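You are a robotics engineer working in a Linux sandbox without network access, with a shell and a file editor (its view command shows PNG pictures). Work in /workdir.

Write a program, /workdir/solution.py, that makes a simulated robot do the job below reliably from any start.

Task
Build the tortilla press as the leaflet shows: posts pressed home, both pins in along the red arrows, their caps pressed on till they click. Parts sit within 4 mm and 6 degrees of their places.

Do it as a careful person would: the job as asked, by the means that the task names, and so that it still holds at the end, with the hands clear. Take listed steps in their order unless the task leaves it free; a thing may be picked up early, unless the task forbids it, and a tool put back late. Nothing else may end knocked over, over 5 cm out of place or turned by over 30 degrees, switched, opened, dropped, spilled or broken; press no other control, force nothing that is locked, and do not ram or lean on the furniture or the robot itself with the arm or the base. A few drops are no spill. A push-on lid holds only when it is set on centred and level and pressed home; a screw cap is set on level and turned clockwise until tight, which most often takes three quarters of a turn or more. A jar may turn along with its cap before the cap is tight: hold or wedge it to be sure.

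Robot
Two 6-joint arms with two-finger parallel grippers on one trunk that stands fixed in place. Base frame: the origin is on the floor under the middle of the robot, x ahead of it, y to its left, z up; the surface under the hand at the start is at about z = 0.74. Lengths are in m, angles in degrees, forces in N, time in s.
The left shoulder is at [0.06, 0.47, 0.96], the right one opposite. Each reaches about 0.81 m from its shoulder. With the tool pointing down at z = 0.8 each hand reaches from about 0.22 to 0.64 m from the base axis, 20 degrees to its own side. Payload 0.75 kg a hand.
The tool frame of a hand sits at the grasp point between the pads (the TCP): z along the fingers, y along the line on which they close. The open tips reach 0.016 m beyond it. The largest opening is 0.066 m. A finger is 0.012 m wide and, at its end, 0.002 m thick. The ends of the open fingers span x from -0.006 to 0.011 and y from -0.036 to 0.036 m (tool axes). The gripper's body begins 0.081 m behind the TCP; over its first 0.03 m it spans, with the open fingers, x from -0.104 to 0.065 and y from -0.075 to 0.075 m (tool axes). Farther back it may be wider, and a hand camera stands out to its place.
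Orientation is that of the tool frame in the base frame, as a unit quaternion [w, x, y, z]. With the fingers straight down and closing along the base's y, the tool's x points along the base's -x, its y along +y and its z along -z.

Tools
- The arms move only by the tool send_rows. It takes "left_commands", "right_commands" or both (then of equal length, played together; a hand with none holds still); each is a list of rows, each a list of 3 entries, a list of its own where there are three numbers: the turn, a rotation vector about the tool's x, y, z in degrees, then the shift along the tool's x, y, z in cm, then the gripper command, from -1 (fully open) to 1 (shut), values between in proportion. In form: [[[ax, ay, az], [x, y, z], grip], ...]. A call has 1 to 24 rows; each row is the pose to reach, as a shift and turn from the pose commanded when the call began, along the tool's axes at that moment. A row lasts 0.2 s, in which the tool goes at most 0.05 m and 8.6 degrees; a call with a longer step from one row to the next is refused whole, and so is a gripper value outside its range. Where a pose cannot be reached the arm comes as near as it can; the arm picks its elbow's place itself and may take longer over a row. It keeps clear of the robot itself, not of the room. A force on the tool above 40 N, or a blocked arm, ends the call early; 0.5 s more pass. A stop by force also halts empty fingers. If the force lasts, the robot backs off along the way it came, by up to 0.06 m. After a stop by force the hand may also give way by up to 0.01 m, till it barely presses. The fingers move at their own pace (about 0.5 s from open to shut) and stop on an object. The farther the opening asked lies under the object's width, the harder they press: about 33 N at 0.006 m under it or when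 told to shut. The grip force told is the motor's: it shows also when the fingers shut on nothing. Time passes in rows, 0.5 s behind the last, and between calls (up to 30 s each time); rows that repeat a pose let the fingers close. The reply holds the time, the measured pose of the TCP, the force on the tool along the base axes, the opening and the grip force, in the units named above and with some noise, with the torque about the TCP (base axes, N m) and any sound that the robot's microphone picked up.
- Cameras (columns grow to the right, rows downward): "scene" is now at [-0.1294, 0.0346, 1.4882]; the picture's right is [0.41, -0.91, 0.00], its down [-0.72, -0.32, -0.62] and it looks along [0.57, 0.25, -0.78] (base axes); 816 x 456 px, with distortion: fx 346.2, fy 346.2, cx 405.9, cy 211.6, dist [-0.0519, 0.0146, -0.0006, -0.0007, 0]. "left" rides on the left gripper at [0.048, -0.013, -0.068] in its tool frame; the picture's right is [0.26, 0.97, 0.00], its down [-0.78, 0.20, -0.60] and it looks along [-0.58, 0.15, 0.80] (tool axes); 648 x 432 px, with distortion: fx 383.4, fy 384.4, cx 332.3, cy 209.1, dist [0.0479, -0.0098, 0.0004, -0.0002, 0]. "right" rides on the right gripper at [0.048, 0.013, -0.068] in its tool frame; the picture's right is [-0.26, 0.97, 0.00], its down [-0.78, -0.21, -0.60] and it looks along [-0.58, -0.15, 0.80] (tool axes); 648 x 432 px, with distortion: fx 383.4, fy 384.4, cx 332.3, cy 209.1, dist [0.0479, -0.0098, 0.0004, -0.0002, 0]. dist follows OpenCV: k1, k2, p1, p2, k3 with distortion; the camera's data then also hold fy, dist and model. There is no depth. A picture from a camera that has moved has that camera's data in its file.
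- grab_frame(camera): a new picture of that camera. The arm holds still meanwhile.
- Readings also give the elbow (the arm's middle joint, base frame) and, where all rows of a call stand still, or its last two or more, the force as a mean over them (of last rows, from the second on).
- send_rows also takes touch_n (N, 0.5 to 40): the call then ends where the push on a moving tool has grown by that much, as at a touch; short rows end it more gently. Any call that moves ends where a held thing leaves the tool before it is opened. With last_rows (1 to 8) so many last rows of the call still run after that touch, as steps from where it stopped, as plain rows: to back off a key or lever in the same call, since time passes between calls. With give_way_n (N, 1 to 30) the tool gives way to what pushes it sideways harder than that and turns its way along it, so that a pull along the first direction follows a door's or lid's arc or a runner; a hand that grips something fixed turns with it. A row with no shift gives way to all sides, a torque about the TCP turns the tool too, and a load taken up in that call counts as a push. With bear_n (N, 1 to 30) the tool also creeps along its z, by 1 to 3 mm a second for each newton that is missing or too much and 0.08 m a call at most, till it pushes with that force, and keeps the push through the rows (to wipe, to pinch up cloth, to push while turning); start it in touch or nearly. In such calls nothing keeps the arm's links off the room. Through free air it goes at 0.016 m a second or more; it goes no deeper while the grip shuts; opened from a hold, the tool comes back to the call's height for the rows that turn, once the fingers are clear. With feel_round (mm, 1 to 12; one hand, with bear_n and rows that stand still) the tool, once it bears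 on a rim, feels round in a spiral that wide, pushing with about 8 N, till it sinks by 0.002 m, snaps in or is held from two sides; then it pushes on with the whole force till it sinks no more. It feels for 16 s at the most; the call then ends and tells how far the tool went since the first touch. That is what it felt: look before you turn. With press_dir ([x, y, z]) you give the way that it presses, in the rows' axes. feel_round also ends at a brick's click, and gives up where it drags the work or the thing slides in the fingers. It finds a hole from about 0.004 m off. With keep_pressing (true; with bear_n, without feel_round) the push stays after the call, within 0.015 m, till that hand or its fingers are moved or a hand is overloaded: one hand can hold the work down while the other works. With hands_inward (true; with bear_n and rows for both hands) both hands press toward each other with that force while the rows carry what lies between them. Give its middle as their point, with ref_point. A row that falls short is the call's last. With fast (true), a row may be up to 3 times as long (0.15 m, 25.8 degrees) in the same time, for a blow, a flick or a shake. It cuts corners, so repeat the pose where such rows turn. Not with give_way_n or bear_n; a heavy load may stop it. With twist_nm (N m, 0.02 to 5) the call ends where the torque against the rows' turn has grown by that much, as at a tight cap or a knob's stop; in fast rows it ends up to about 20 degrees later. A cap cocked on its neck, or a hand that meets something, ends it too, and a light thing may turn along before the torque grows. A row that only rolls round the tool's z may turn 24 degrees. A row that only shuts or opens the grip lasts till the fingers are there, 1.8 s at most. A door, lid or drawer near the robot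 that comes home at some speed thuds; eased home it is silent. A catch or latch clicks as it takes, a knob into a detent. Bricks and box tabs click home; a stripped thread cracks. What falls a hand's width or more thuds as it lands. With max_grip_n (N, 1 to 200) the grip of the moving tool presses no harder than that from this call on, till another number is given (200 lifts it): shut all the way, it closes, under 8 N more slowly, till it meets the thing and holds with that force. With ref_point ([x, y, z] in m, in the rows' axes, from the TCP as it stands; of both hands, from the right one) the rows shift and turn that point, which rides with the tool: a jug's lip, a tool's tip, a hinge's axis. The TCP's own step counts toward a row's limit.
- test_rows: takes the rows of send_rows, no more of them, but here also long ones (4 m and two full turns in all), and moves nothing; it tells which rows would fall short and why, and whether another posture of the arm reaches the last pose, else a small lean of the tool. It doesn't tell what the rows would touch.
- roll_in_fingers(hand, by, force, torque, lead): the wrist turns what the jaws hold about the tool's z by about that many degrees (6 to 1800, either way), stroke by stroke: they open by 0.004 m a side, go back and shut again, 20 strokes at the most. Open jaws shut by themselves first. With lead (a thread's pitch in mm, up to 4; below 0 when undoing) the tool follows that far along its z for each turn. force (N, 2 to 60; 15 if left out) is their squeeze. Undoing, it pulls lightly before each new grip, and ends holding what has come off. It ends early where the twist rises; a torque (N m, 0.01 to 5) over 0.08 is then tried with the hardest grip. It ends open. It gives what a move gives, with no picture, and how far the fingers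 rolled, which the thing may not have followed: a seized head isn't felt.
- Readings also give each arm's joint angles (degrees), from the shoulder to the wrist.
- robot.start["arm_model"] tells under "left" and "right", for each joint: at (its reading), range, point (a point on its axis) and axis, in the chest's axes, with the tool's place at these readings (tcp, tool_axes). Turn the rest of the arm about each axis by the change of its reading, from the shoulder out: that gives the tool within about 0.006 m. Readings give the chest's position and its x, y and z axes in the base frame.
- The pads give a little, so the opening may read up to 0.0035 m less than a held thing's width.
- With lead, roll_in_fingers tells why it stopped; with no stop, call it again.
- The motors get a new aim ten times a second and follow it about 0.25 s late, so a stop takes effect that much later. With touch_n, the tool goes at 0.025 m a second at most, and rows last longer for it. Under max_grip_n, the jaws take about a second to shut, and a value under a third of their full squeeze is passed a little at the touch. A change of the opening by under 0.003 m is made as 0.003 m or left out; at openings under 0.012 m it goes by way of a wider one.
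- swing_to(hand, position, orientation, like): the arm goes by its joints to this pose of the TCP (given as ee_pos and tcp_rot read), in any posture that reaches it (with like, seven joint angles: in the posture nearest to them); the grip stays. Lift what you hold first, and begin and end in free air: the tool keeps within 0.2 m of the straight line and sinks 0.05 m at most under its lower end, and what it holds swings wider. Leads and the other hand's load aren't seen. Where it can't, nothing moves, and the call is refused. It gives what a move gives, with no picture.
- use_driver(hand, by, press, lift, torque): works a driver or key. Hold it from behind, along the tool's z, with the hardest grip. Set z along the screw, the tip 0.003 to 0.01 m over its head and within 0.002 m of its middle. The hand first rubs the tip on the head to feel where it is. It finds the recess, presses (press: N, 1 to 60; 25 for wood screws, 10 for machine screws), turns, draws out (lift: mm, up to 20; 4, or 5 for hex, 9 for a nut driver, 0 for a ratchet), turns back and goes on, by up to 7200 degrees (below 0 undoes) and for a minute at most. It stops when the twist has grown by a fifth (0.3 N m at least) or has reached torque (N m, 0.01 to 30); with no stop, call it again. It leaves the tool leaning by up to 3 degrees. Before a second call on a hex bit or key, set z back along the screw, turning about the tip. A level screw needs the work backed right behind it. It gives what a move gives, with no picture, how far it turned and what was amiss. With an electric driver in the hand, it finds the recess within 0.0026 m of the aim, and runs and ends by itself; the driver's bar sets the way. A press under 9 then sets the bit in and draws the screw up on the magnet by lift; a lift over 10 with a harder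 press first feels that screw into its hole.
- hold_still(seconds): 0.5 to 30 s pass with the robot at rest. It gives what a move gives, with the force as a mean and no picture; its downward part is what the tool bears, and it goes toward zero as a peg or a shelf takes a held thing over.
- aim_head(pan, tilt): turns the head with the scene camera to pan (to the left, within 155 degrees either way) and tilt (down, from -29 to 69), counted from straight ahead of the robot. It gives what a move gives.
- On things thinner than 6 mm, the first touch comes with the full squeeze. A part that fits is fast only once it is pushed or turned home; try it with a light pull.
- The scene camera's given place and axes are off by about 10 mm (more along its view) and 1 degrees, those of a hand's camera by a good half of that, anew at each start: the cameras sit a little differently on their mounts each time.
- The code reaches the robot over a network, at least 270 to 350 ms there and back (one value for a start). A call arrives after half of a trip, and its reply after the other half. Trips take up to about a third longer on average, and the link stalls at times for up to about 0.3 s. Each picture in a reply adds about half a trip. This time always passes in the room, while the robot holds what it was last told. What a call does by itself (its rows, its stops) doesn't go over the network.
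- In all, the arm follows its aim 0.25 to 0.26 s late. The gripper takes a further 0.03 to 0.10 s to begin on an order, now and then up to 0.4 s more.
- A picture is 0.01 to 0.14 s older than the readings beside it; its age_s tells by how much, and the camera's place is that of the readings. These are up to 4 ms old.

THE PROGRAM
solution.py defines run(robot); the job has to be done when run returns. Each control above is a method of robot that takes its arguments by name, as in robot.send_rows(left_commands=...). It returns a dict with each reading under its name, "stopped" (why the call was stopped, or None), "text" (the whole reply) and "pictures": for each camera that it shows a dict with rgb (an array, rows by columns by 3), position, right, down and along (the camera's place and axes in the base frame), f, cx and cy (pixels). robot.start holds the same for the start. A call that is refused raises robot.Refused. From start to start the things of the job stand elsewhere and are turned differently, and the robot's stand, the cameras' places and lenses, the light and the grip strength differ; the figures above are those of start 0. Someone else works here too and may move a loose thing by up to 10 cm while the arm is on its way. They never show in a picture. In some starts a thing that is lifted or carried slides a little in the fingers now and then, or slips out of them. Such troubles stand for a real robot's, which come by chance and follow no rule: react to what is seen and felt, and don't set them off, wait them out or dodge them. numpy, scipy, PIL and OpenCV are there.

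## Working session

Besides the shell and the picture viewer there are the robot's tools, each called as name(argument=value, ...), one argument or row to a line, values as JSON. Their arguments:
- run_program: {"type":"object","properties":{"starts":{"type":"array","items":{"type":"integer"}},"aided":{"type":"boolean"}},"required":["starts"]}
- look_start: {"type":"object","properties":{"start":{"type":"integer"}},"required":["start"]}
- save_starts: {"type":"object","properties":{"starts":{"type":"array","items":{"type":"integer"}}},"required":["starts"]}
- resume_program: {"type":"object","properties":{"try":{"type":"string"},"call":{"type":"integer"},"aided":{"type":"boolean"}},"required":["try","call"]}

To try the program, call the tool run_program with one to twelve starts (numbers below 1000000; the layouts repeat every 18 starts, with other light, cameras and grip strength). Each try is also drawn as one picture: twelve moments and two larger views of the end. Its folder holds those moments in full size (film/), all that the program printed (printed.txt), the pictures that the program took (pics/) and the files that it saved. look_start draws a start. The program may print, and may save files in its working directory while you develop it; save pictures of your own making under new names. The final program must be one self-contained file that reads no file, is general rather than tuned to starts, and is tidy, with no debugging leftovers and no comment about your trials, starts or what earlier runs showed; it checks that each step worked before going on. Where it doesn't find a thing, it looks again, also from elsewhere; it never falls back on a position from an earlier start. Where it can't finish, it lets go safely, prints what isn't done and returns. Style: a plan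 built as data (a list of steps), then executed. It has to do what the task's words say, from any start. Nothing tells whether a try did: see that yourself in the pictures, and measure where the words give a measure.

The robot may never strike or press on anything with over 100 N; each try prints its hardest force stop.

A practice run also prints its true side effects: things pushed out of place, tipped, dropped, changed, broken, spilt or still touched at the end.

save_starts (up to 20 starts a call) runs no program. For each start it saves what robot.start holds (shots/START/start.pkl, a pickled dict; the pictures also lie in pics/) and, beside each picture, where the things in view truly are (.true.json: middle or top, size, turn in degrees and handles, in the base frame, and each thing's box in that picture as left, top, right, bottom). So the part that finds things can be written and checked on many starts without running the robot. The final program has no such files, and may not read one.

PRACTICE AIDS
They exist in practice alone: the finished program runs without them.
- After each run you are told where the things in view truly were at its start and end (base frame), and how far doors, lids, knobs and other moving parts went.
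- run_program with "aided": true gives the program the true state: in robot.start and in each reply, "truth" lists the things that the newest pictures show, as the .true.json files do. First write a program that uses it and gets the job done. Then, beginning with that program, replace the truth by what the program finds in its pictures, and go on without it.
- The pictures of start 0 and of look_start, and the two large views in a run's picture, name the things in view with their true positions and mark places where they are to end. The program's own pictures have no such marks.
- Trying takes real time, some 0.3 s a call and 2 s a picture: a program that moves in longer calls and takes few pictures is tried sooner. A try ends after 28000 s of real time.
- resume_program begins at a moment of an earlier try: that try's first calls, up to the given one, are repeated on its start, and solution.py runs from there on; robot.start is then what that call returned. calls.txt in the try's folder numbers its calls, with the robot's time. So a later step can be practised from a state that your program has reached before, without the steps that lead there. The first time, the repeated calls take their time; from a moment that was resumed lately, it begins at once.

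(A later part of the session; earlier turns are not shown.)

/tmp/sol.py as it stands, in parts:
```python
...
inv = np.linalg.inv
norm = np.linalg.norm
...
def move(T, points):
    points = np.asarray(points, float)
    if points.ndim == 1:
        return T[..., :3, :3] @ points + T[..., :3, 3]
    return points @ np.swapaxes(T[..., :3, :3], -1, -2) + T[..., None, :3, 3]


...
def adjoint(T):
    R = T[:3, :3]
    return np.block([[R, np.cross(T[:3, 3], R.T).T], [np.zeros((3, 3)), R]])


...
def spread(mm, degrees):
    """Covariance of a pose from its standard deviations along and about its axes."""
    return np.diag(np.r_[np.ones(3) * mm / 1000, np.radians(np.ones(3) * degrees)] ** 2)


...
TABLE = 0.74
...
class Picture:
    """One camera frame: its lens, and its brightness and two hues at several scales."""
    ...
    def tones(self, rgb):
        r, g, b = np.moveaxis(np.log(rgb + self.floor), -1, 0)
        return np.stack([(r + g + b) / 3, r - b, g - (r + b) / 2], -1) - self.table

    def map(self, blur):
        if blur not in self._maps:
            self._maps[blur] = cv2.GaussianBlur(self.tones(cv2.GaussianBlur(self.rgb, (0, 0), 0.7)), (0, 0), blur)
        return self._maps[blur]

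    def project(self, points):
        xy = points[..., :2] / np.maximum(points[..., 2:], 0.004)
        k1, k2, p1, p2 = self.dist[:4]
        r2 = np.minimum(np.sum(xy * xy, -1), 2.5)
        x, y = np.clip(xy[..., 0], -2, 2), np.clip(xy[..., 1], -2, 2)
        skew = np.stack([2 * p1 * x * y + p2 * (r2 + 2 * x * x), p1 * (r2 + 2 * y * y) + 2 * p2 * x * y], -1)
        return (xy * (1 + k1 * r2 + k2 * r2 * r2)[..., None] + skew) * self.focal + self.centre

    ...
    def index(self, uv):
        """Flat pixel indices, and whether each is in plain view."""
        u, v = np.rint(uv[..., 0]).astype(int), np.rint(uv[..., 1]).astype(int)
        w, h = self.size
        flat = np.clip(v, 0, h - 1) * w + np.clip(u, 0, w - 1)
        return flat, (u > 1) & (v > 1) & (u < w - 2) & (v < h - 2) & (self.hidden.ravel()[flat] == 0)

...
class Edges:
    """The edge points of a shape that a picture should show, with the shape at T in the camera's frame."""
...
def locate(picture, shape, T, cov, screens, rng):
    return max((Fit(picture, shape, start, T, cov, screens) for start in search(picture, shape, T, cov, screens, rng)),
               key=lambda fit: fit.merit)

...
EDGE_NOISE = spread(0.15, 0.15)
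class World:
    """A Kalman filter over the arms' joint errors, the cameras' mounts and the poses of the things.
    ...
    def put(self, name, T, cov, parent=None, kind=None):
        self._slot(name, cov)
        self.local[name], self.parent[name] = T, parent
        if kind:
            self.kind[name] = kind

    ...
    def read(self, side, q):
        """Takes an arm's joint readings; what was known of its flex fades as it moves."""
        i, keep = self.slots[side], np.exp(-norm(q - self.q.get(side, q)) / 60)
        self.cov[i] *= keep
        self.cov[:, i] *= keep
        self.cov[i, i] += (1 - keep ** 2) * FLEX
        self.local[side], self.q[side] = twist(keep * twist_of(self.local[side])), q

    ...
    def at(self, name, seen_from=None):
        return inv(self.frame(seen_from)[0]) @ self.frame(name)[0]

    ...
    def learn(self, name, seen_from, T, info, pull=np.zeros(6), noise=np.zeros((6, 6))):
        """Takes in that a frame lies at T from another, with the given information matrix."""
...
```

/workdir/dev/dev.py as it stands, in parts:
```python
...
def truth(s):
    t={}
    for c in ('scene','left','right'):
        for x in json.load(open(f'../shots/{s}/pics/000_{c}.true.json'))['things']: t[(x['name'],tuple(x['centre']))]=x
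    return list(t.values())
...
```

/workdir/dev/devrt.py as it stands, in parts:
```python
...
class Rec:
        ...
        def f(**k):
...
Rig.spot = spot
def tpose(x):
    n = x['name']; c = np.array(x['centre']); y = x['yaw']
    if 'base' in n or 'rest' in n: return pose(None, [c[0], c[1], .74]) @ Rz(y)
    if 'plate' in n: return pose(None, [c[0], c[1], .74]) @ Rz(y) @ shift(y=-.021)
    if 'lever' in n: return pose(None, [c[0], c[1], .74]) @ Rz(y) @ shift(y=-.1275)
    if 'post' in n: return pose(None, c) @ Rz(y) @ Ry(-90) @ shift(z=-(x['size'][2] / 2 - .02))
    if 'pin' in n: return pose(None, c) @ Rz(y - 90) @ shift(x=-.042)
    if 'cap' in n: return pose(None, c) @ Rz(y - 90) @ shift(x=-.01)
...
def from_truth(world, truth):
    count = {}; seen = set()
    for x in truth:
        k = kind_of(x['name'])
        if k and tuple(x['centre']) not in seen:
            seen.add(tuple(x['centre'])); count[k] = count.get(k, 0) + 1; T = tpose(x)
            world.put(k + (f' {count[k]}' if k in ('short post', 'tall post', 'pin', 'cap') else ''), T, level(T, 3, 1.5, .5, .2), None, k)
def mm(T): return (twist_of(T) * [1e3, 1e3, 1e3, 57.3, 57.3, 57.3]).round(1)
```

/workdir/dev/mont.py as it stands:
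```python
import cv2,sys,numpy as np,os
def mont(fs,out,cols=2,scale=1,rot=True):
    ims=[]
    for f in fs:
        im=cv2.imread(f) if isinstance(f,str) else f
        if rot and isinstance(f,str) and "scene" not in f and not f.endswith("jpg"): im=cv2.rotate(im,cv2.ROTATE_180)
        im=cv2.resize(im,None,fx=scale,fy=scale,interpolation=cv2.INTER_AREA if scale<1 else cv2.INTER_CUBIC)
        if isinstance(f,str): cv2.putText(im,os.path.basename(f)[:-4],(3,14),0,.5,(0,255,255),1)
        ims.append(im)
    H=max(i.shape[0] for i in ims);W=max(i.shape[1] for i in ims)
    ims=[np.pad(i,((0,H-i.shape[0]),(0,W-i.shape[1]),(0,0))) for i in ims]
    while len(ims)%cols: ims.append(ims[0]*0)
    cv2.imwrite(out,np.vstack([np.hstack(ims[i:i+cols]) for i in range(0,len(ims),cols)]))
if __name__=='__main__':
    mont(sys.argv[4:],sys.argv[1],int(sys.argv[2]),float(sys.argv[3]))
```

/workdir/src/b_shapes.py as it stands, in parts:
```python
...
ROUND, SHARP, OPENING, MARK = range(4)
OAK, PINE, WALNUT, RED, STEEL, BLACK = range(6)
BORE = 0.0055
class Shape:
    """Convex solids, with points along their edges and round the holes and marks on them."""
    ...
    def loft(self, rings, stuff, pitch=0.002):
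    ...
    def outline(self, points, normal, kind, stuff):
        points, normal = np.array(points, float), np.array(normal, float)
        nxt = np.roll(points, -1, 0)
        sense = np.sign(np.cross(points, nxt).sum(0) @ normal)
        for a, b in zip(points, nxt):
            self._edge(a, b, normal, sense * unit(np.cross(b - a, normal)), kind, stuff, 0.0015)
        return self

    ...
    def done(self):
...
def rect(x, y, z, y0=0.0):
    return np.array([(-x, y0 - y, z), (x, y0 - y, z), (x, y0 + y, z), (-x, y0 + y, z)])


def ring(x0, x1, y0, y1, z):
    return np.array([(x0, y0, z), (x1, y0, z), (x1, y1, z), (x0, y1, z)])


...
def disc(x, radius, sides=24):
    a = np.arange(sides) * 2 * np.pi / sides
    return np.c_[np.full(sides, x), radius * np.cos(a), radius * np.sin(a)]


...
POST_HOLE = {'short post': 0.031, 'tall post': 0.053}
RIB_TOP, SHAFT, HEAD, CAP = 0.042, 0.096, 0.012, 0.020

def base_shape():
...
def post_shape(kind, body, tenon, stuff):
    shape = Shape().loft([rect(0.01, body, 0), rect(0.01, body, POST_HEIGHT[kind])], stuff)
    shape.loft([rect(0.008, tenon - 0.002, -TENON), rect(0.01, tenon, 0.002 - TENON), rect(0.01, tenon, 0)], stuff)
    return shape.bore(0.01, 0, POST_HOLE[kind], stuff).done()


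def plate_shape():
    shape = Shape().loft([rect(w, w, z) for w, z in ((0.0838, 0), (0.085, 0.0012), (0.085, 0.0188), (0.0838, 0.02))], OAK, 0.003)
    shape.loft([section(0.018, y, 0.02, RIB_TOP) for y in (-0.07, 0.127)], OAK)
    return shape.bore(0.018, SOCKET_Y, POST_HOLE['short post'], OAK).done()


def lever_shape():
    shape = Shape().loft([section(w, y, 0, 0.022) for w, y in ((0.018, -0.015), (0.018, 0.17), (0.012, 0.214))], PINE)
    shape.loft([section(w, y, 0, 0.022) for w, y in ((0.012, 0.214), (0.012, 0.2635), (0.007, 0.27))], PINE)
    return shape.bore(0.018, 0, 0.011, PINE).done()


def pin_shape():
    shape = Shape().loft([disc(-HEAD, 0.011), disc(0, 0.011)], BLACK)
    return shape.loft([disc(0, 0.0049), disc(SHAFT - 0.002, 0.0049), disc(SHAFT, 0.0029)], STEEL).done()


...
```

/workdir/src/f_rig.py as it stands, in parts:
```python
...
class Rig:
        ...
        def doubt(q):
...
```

View /tmp/m1.png

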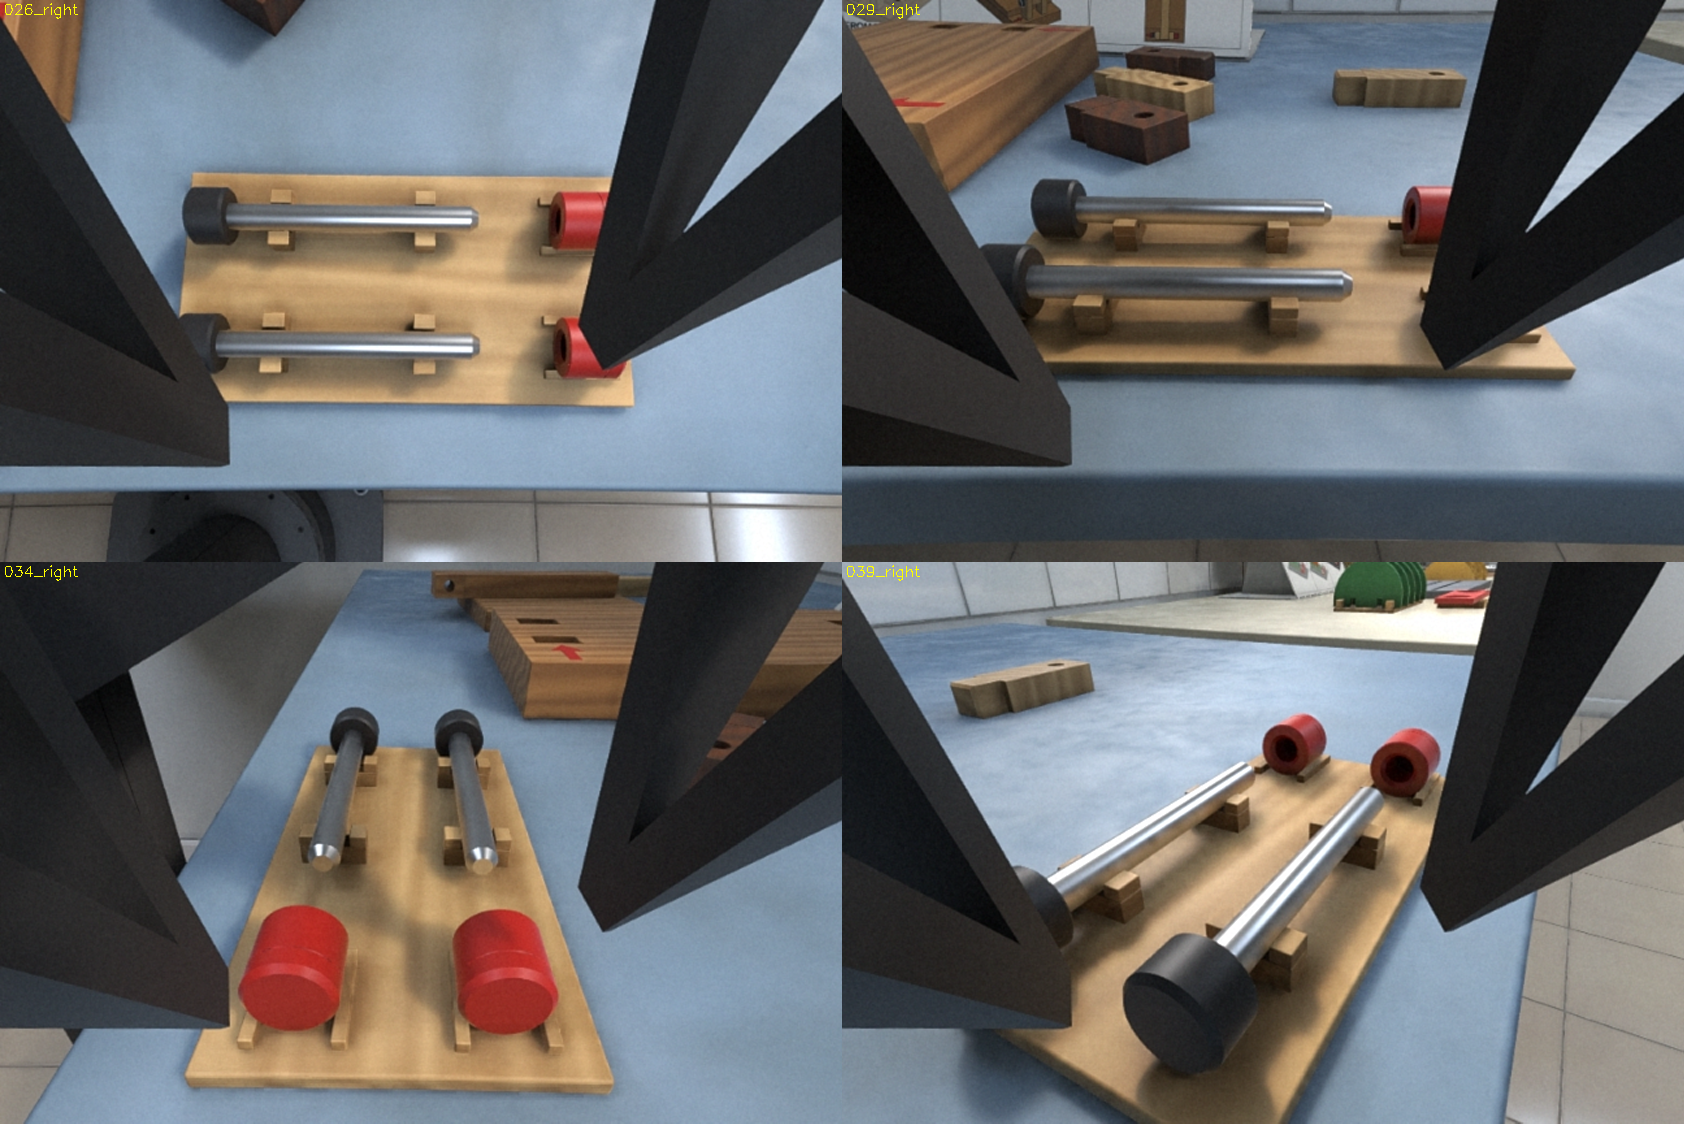

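View /tmp/m2.png

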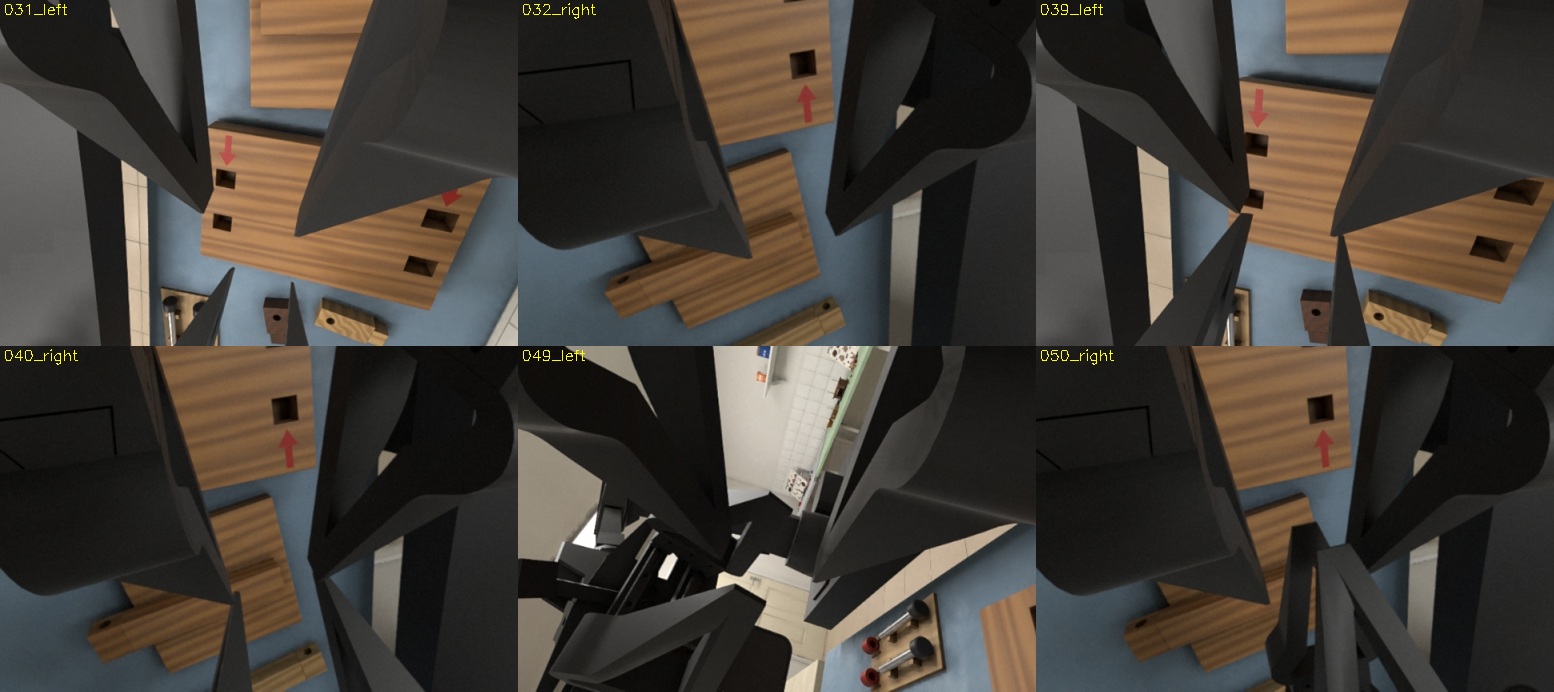

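```bash
cd /workdir && python3 - <<'E'
import re
s=open('src/b_shapes.py').read()
old=s[s.index("def pin_shape():"):]
new='''def knob(x0, x1):
    return [disc(x0, KNOB - 0.001), disc(x0 + 0.001, KNOB), disc(x1 - 0.0012, KNOB), disc(x1, KNOB - 0.0012)]


def pin_shape():
    shape = Shape().loft(knob(-HEAD, 0), BLACK)
    return shape.loft([disc(0, 0.0049), disc(SHAFT - 0.002, 0.0049), disc(SHAFT, 0.0029)], STEEL).done()


def cap_shape():
    return Shape().loft(knob(0, CAP), RED).outline(disc(0, BORE), -X, OPENING, RED).done()


def rest_shape():
    shape = Shape().loft([rect(0.088, 0.046, 0), rect(0.088, 0.046, 0.004)], PINE, 0.003)
    edges = len(shape.rows)
    for y in (-0.024, 0.024):
        for x0, x1, half, top in ((-0.054, -0.046, 0.011, 0.016), (0.002, 0.010, 0.011, 0.016), (0.055, 0.081, 0.010, 0.007)):
            shape.loft([ring(x0, x1, y - half, y + half, z) for z in (0.004, top)], PINE, 0.01)
    del shape.rows[edges:]
    return shape.done()


SHAPES = {
    'base': base_shape(),
    'plate': plate_shape(),
    'lever': lever_shape(),
    'rest': rest_shape(),
    'short post': post_shape('short post', 0.018, 0.014, WALNUT),
    'tall post': post_shape('tall post', 0.016, 0.011, PINE),
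    'pin': pin_shape(),
    'cap': cap_shape(),
}
'''
s=s.replace(old,new).replace("RIB_TOP, SHAFT, HEAD, CAP = 0.042, 0.096, 0.012, 0.020","RIB_TOP, SHAFT, HEAD, CAP, KNOB = 0.042, 0.096, 0.012, 0.020, 0.011")
open('src/b_shapes.py','w').write(s)
E
cat runs/008_start27/pics/026_right.json; cat > dev/off.py <<'E'
# offline helpers
import sys,json,glob,pickle,os,time
sys.path.insert(0,'/workdir/src');sys.path.insert(0,'/workdir/dev')
from f_rig import *
from mont import mont
np.set_printoptions(suppress=True,linewidth=200,precision=4)
_s=open('/workdir/dev/devrt.py').read()
exec(_s[_s.index('def tpose'):])
def data(f):
    d=json.load(open(f[:-4]+'.json'));d['rgb']=cv2.imread(f)[:,:,::-1].copy();return d
def wire(im,p,shape,T,col=(0,255,0),s=1):
    for c in shape.corners:
        for uv in p.project(move(T,c)): cv2.circle(im,tuple(np.rint((uv+.5)*s-.5).astype(int)),1,col,-1)
    e=Edges(p,shape,T)
    for uv in e.uv: 
        x,y=np.rint((uv+.5)*s-.5).astype(int)
        if 0<=x<im.shape[1] and 0<=y<im.shape[0]: im[y,x]=col
E
cat > /tmp/t.py <<'E'
import sys;sys.path.insert(0,'/workdir/dev')
from off import *
tr=pickle.load(open('runs/008_start27/truth.pkl','rb'));w=World();from_truth(w,tr);rng=np.random.default_rng(0);ims=[]
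for n in ('026','029','034','039'):
    p=Picture(data(f'runs/008_start27/pics/{n}_right.png'));V=inv(p.told)
    R=w.at('rest');A=adjoint(inv(V@R));f=locate(p,SHAPES['rest'],V@R,A@spread(5,2.5)@A.T+spread(3,1),(),rng);V=f.T@inv(R)
    im=cv2.resize(p.rgb[:,:,::-1].astype(np.uint8),None,fx=2,fy=2,interpolation=cv2.INTER_CUBIC);wire(im,p,SHAPES['rest'],f.T,s=2)
    for k in ('pin 1','pin 2','cap 1','cap 2'):
        g=locate(p,w.shape(k),V@w.at(k),spread(1.5,1),(),rng);print(n,k,round(g.share,2),round(g.seen),mm(inv(f.T)@g.T));wire(im,p,w.shape(k),g.T,(0,255,255),2) if 0 else [cv2.circle(im,tuple(np.rint(uv*2+.5).astype(int)),1,(0,255,255) if q>.4 else (255,0,255),-1) for uv,q in zip(g.edges.uv,g.good)] if g.seen else 0
    ims.append(cv2.rotate(im,cv2.ROTATE_180)[200:,200:1100])
mont(ims,'/tmp/m1.png',2)
E
python3 /tmp/t.py
```

```text
{"position": [0.2839, -0.2771, 0.9509], "right": [-0.008, 0.9999, -0.0064], "down": [0.9934, 0.0087, 0.1143], "along": [0.1144, -0.0054, -0.9934], "f": 383.4, "cx": 332.3, "cy": 209.1, "fy": 384.4, "dist": [0.0479, -0.0098, 0.0004, -0.0002, 0], "model": "radial", "age_s": 0.023}026 pin 1 0.7 174 [-68.9  23.8  15.2  -0.1  -0.    0.8]
026 pin 2 0.69 183 [-68.3 -25.1  16.2  -0.1   0.2  -0.1]
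026 cap 1 0.59 74 [58.3 23.5 15.1 -0.1  0.6  0. ]
026 cap 2 0.59 78 [ 57.9 -24.9  15.6   0.    0.6  -0.2]
029 pin 1 0.33 202 [-68.9  24.3  19.7   0.   -0.3   0.2]
029 pin 2 0.36 228 [-67.7 -24.8  15.3  -0.   -0.    0.2]
029 cap 1 0.01 62 [57.5 24.2 16.   0.   0.  -0. ]
029 cap 2 0.14 82 [ 58.4 -23.2  17.2   0.   -0.2   0.1]
034 pin 1 0.84 109 [-67.5  23.3  16.5  -0.   -0.6  -0.1]
034 pin 2 0.87 109 [-67.  -24.7  16.8  -0.   -0.7   0.2]
034 cap 1 0.93 96 [58.4 23.2 16.3 -0.1 -0.3 -0.1]
034 cap 2 0.94 97 [ 58.6 -24.5  16.7  -0.3  -0.2   0.3]
039 pin 1 0.63 206 [-67.1  22.9  18.6   0.   -2.3   0.6]
039 pin 2 0.8 215 [-70.4 -26.5  20.2   0.2   1.5   1.8]
039 cap 1 0.22 66 [57.2 24.8 15.7 -0.  -0.   0.1]
039 cap 2 0.36 74 [ 59.5 -24.1  18.8   0.   -0.2  -0.2]
```

View /tmp/m1.png

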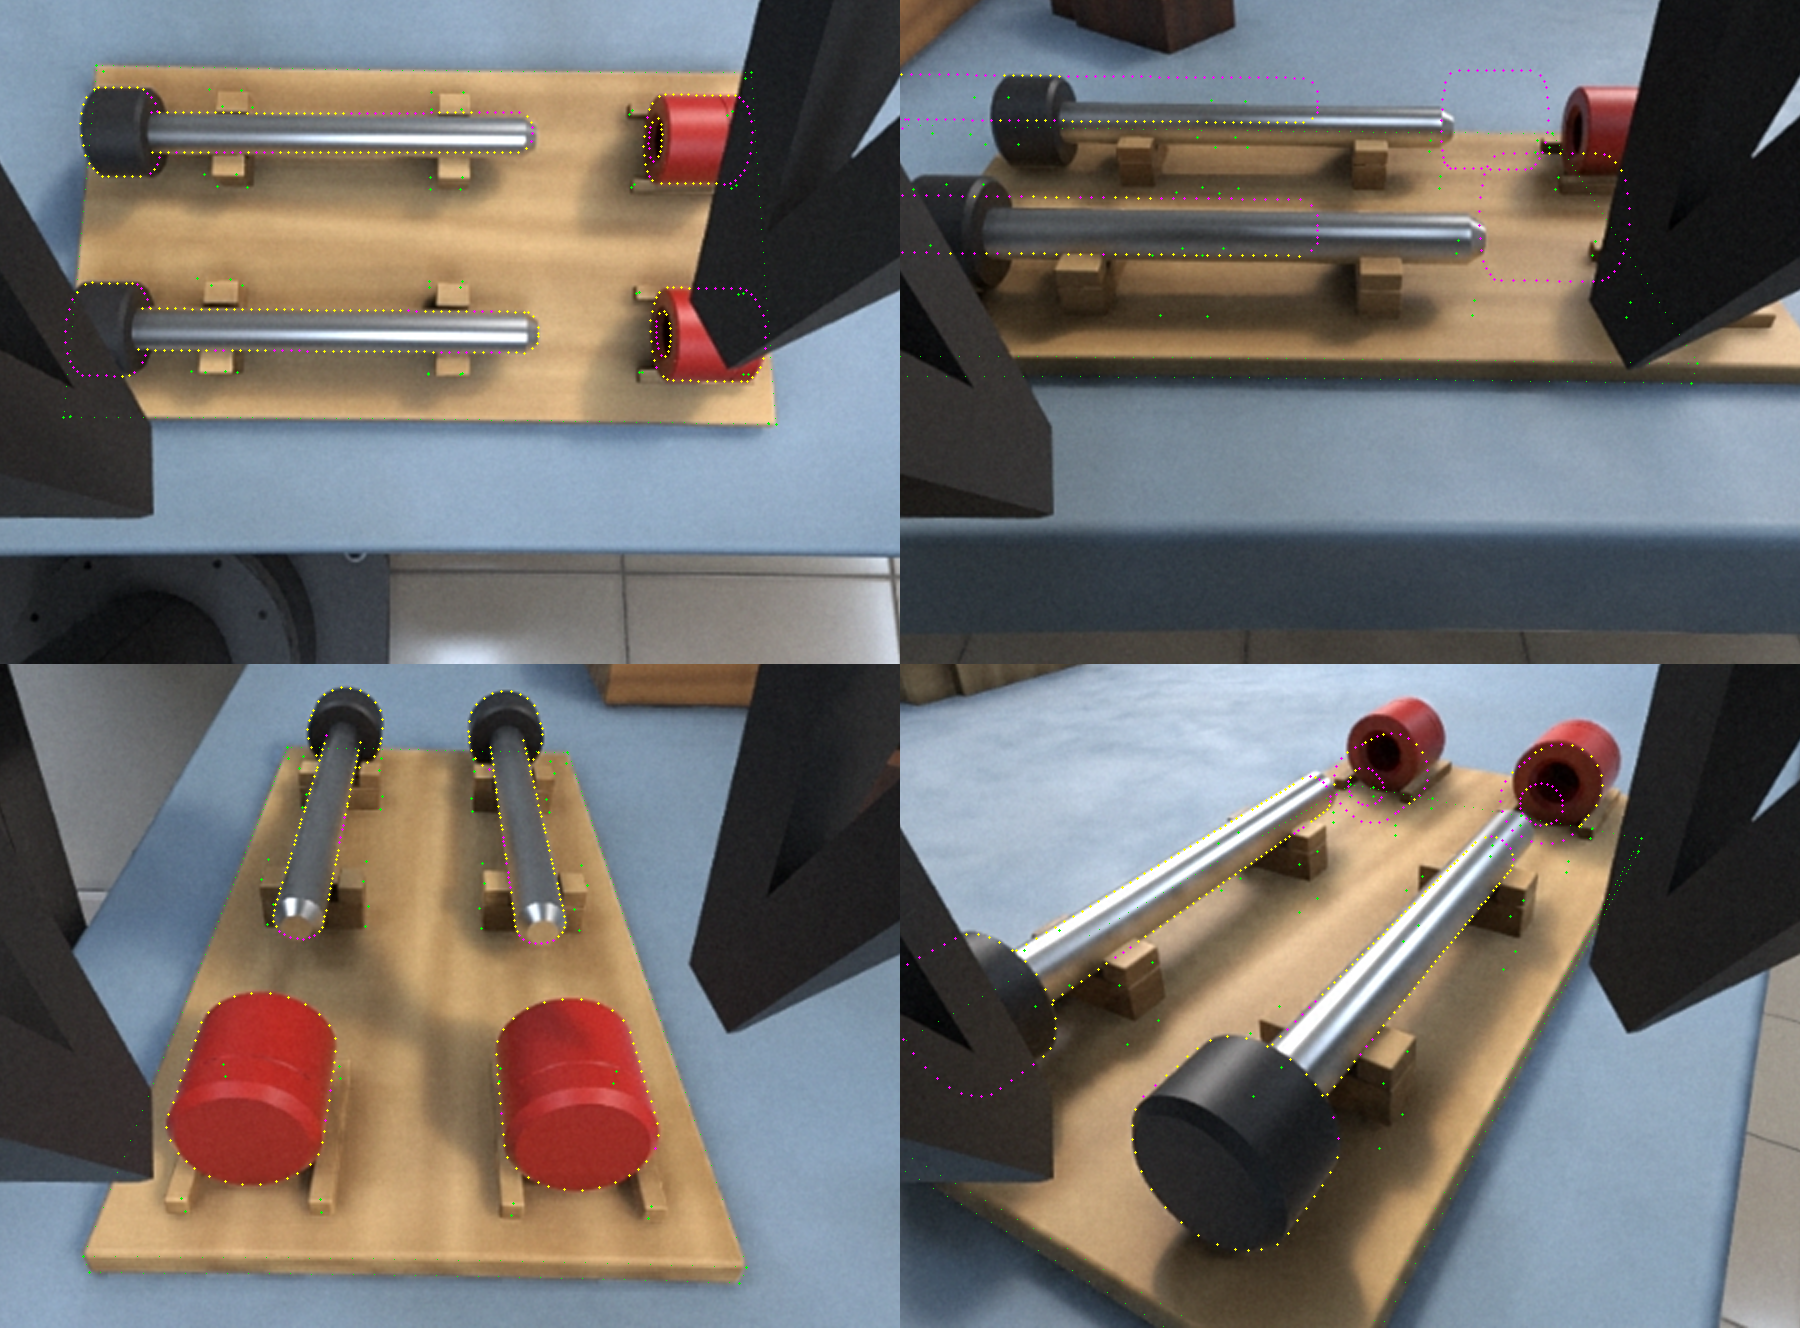

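```bash
cd /workdir && cat >> dev/off.py <<'E'
def scenes():
    for d in sorted(glob.glob('/workdir/runs/00[78]_start*'),key=lambda d:int(d.split('start')[-1])):
        yield int(d.split('start')[-1]),d,Picture(data(d+'/pics/005_scene.png')),pickle.load(open(d+'/truth.pkl','rb'))
E
cat > /tmp/t.py <<'E'
import sys;sys.path.insert(0,'/workdir/dev')
from off import *
rng=np.random.default_rng(0);ims=[];st={}
for n,d,p,tr in scenes():
    w=World();from_truth(w,tr);w.head=p.told;w.put('c',np.eye(4),spread(np.array([7,7,12]),.8),'head')
    for k in list(w.kind):
        f=locate(p,w.shape(k),w.at(k,'c'),w.doubt(k,'c'),(),rng)
        if f.share>.5 and f.seen>14: w.learn(k,'c',f.T,f.info,f.pull,EDGE_NOISE)
    V=inv(w.at('c'));x,y=np.meshgrid(np.arange(1.1,.1,-.004),np.arange(.9,-.9,-.004),indexing='ij')
    uv=p.project(move(V,np.stack([x,y,x*0+TABLE],-1))).astype(np.float32)
    top=cv2.remap(p.rgb,uv[...,0],uv[...,1],1);t=p.tones(cv2.GaussianBlur(top,(0,0),1))
    blue=(norm(t[...,1:],axis=-1)<.14);tl=np.median(t[blue][:,0])
    for k in w.kind:
        sh=w.shape(k);P=move(w.at(k),sh.middle+(rng.uniform(-1,1,(60,3))*(sh.points.max(0)-sh.middle)*.5))
        i,ok=p.index(p.project(move(V,P)));tt=p.map(.5).reshape(-1,3)[i]
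        if P[:,0].min()>.25: st.setdefault(w.kind[k],[]).append(np.median(tt,0)-[tl,0,0])
    i,_=p.index(p.project(move(V,np.array([[.8,.6,.9]]))))
    print(n,p.table.round(2),'table light sd',t[blue][:,0].std().round(2),'hue sd',t[blue][:,1:].std(0).round(3),'wall',(p.map(2).reshape(-1,3)[i]-[tl,0,0]).round(2),[x['centre'][:2]+[x['yaw']] for x in tr if 'leaf' in x['name']])
    im=top[:,:,::-1].astype(np.uint8).copy();c,_=cv2.findContours(blue.astype(np.uint8),cv2.RETR_LIST,cv2.CHAIN_APPROX_NONE);cv2.drawContours(im,c,-1,(0,255,0));ims.append(im)
for k,v in st.items(): print(k,np.mean(v,0).round(2),np.std(v,0).round(2),np.min(v,0).round(2),np.max(v,0).round(2))
mont(ims[:16],'/tmp/m1.png',4)
E
python3 /tmp/t.py
```

```text
18 [ 0.   -0.27  0.01] table light sd 0.14 hue sd [0.027 0.006] wall [[ 0.23  0.3  -0.  ]] []
19 [ 0.   -0.44  0.03] table light sd 0.15 hue sd [0.044 0.005] wall [[ 0.24  0.29 -0.01]] []
20 [ 0.   -0.28  0.03] table light sd 0.18 hue sd [0.026 0.017] wall [[ 0.31  0.29 -0.  ]] []
21 [ 0.   -0.2   0.03] table light sd 0.11 hue sd [0.019 0.013] wall [[ 0.3   0.36 -0.01]] []
22 [ 0.   -0.2   0.02] table light sd 0.13 hue sd [0.02  0.004] wall [[ 0.29  0.35 -0.  ]] []
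23 [ 0.   -0.21  0.03] table light sd 0.11 hue sd [0.027 0.007] wall [[ 0.24  0.29 -0.01]] []
24 [ 0.   -0.25  0.03] table light sd 0.13 hue sd [0.024 0.004] wall [[ 0.29  0.31 -0.01]] []
25 [ 0.   -0.26  0.02] table light sd 0.16 hue sd [0.026 0.007] wall [[0.22 0.32 0.  ]] []
26 [ 0.   -0.28  0.02] table light sd 0.15 hue sd [0.034 0.007] wall [[ 0.18  0.32 -0.01]] []
27 [ 0.   -0.34  0.02] table light sd 0.2 hue sd [0.052 0.007] wall [[0.19 0.29 0.  ]] []
28 [ 0.   -0.42  0.05] table light sd 0.1 hue sd [0.024 0.008] wall [[ 0.22  0.31 -0.  ]] []
29 [ 0.   -0.21  0.02] table light sd 0.1 hue sd [0.025 0.011] wall [[ 0.1   0.33 -0.  ]] []
30 [ 0.   -0.31  0.02] table light sd 0.15 hue sd [0.026 0.007] wall [[ 0.22  0.3  -0.01]] []
31 [ 0.   -0.42  0.02] table light sd 0.12 hue sd [0.027 0.004] wall [[ 0.19  0.3  -0.01]] []
32 [ 0.   -0.29  0.04] table light sd 0.16 hue sd [0.033 0.004] wall [[ 0.32  0.27 -0.01]] []
33 [ 0.   -0.28  0.03] table light sd 0.29 hue sd [0.034 0.014] wall [[0.21 0.29 0.01]] []
34 [ 0.   -0.38  0.01] table light sd 0.17 hue sd [0.038 0.007] wall [[ 0.24  0.28 -0.01]] []
35 [ 0.   -0.24  0.04] table light sd 0.12 hue sd [0.026 0.011] wall [[0.27 0.34 0.  ]] []
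base [-0.11  0.95  0.02] [0.06 0.03 0.  ] [-0.29  0.91  0.02] [-0.03  1.01  0.03]
plate [-0.34  0.95  0.02] [0.05 0.02 0.  ] [-0.45  0.91  0.02] [-0.24  1.    0.03]
lever [-0.03  0.82  0.05] [0.03 0.02 0.  ] [-0.1   0.79  0.05] [0.03 0.88 0.06]
pin [ 0.26  0.42 -0.01] [0.13 0.04 0.01] [ 0.04  0.36 -0.03] [0.57 0.51 0.  ]
short post [-0.46  0.72 -0.07] [0.16 0.09 0.01] [-0.68  0.48 -0.1 ] [ 0.06  0.84 -0.05]
tall post [0.13 0.81 0.04] [0.14 0.06 0.01] [-0.11  0.54 -0.01] [0.7  0.91 0.06]
cap [-0.19  1.14 -0.39] [0.12 0.1  0.03] [-0.43  0.95 -0.46] [ 0.11  1.34 -0.33]
rest [0.12 0.78 0.03] [0.11 0.03 0.01] [0.01 0.73 0.  ] [0.4  0.84 0.04]
```

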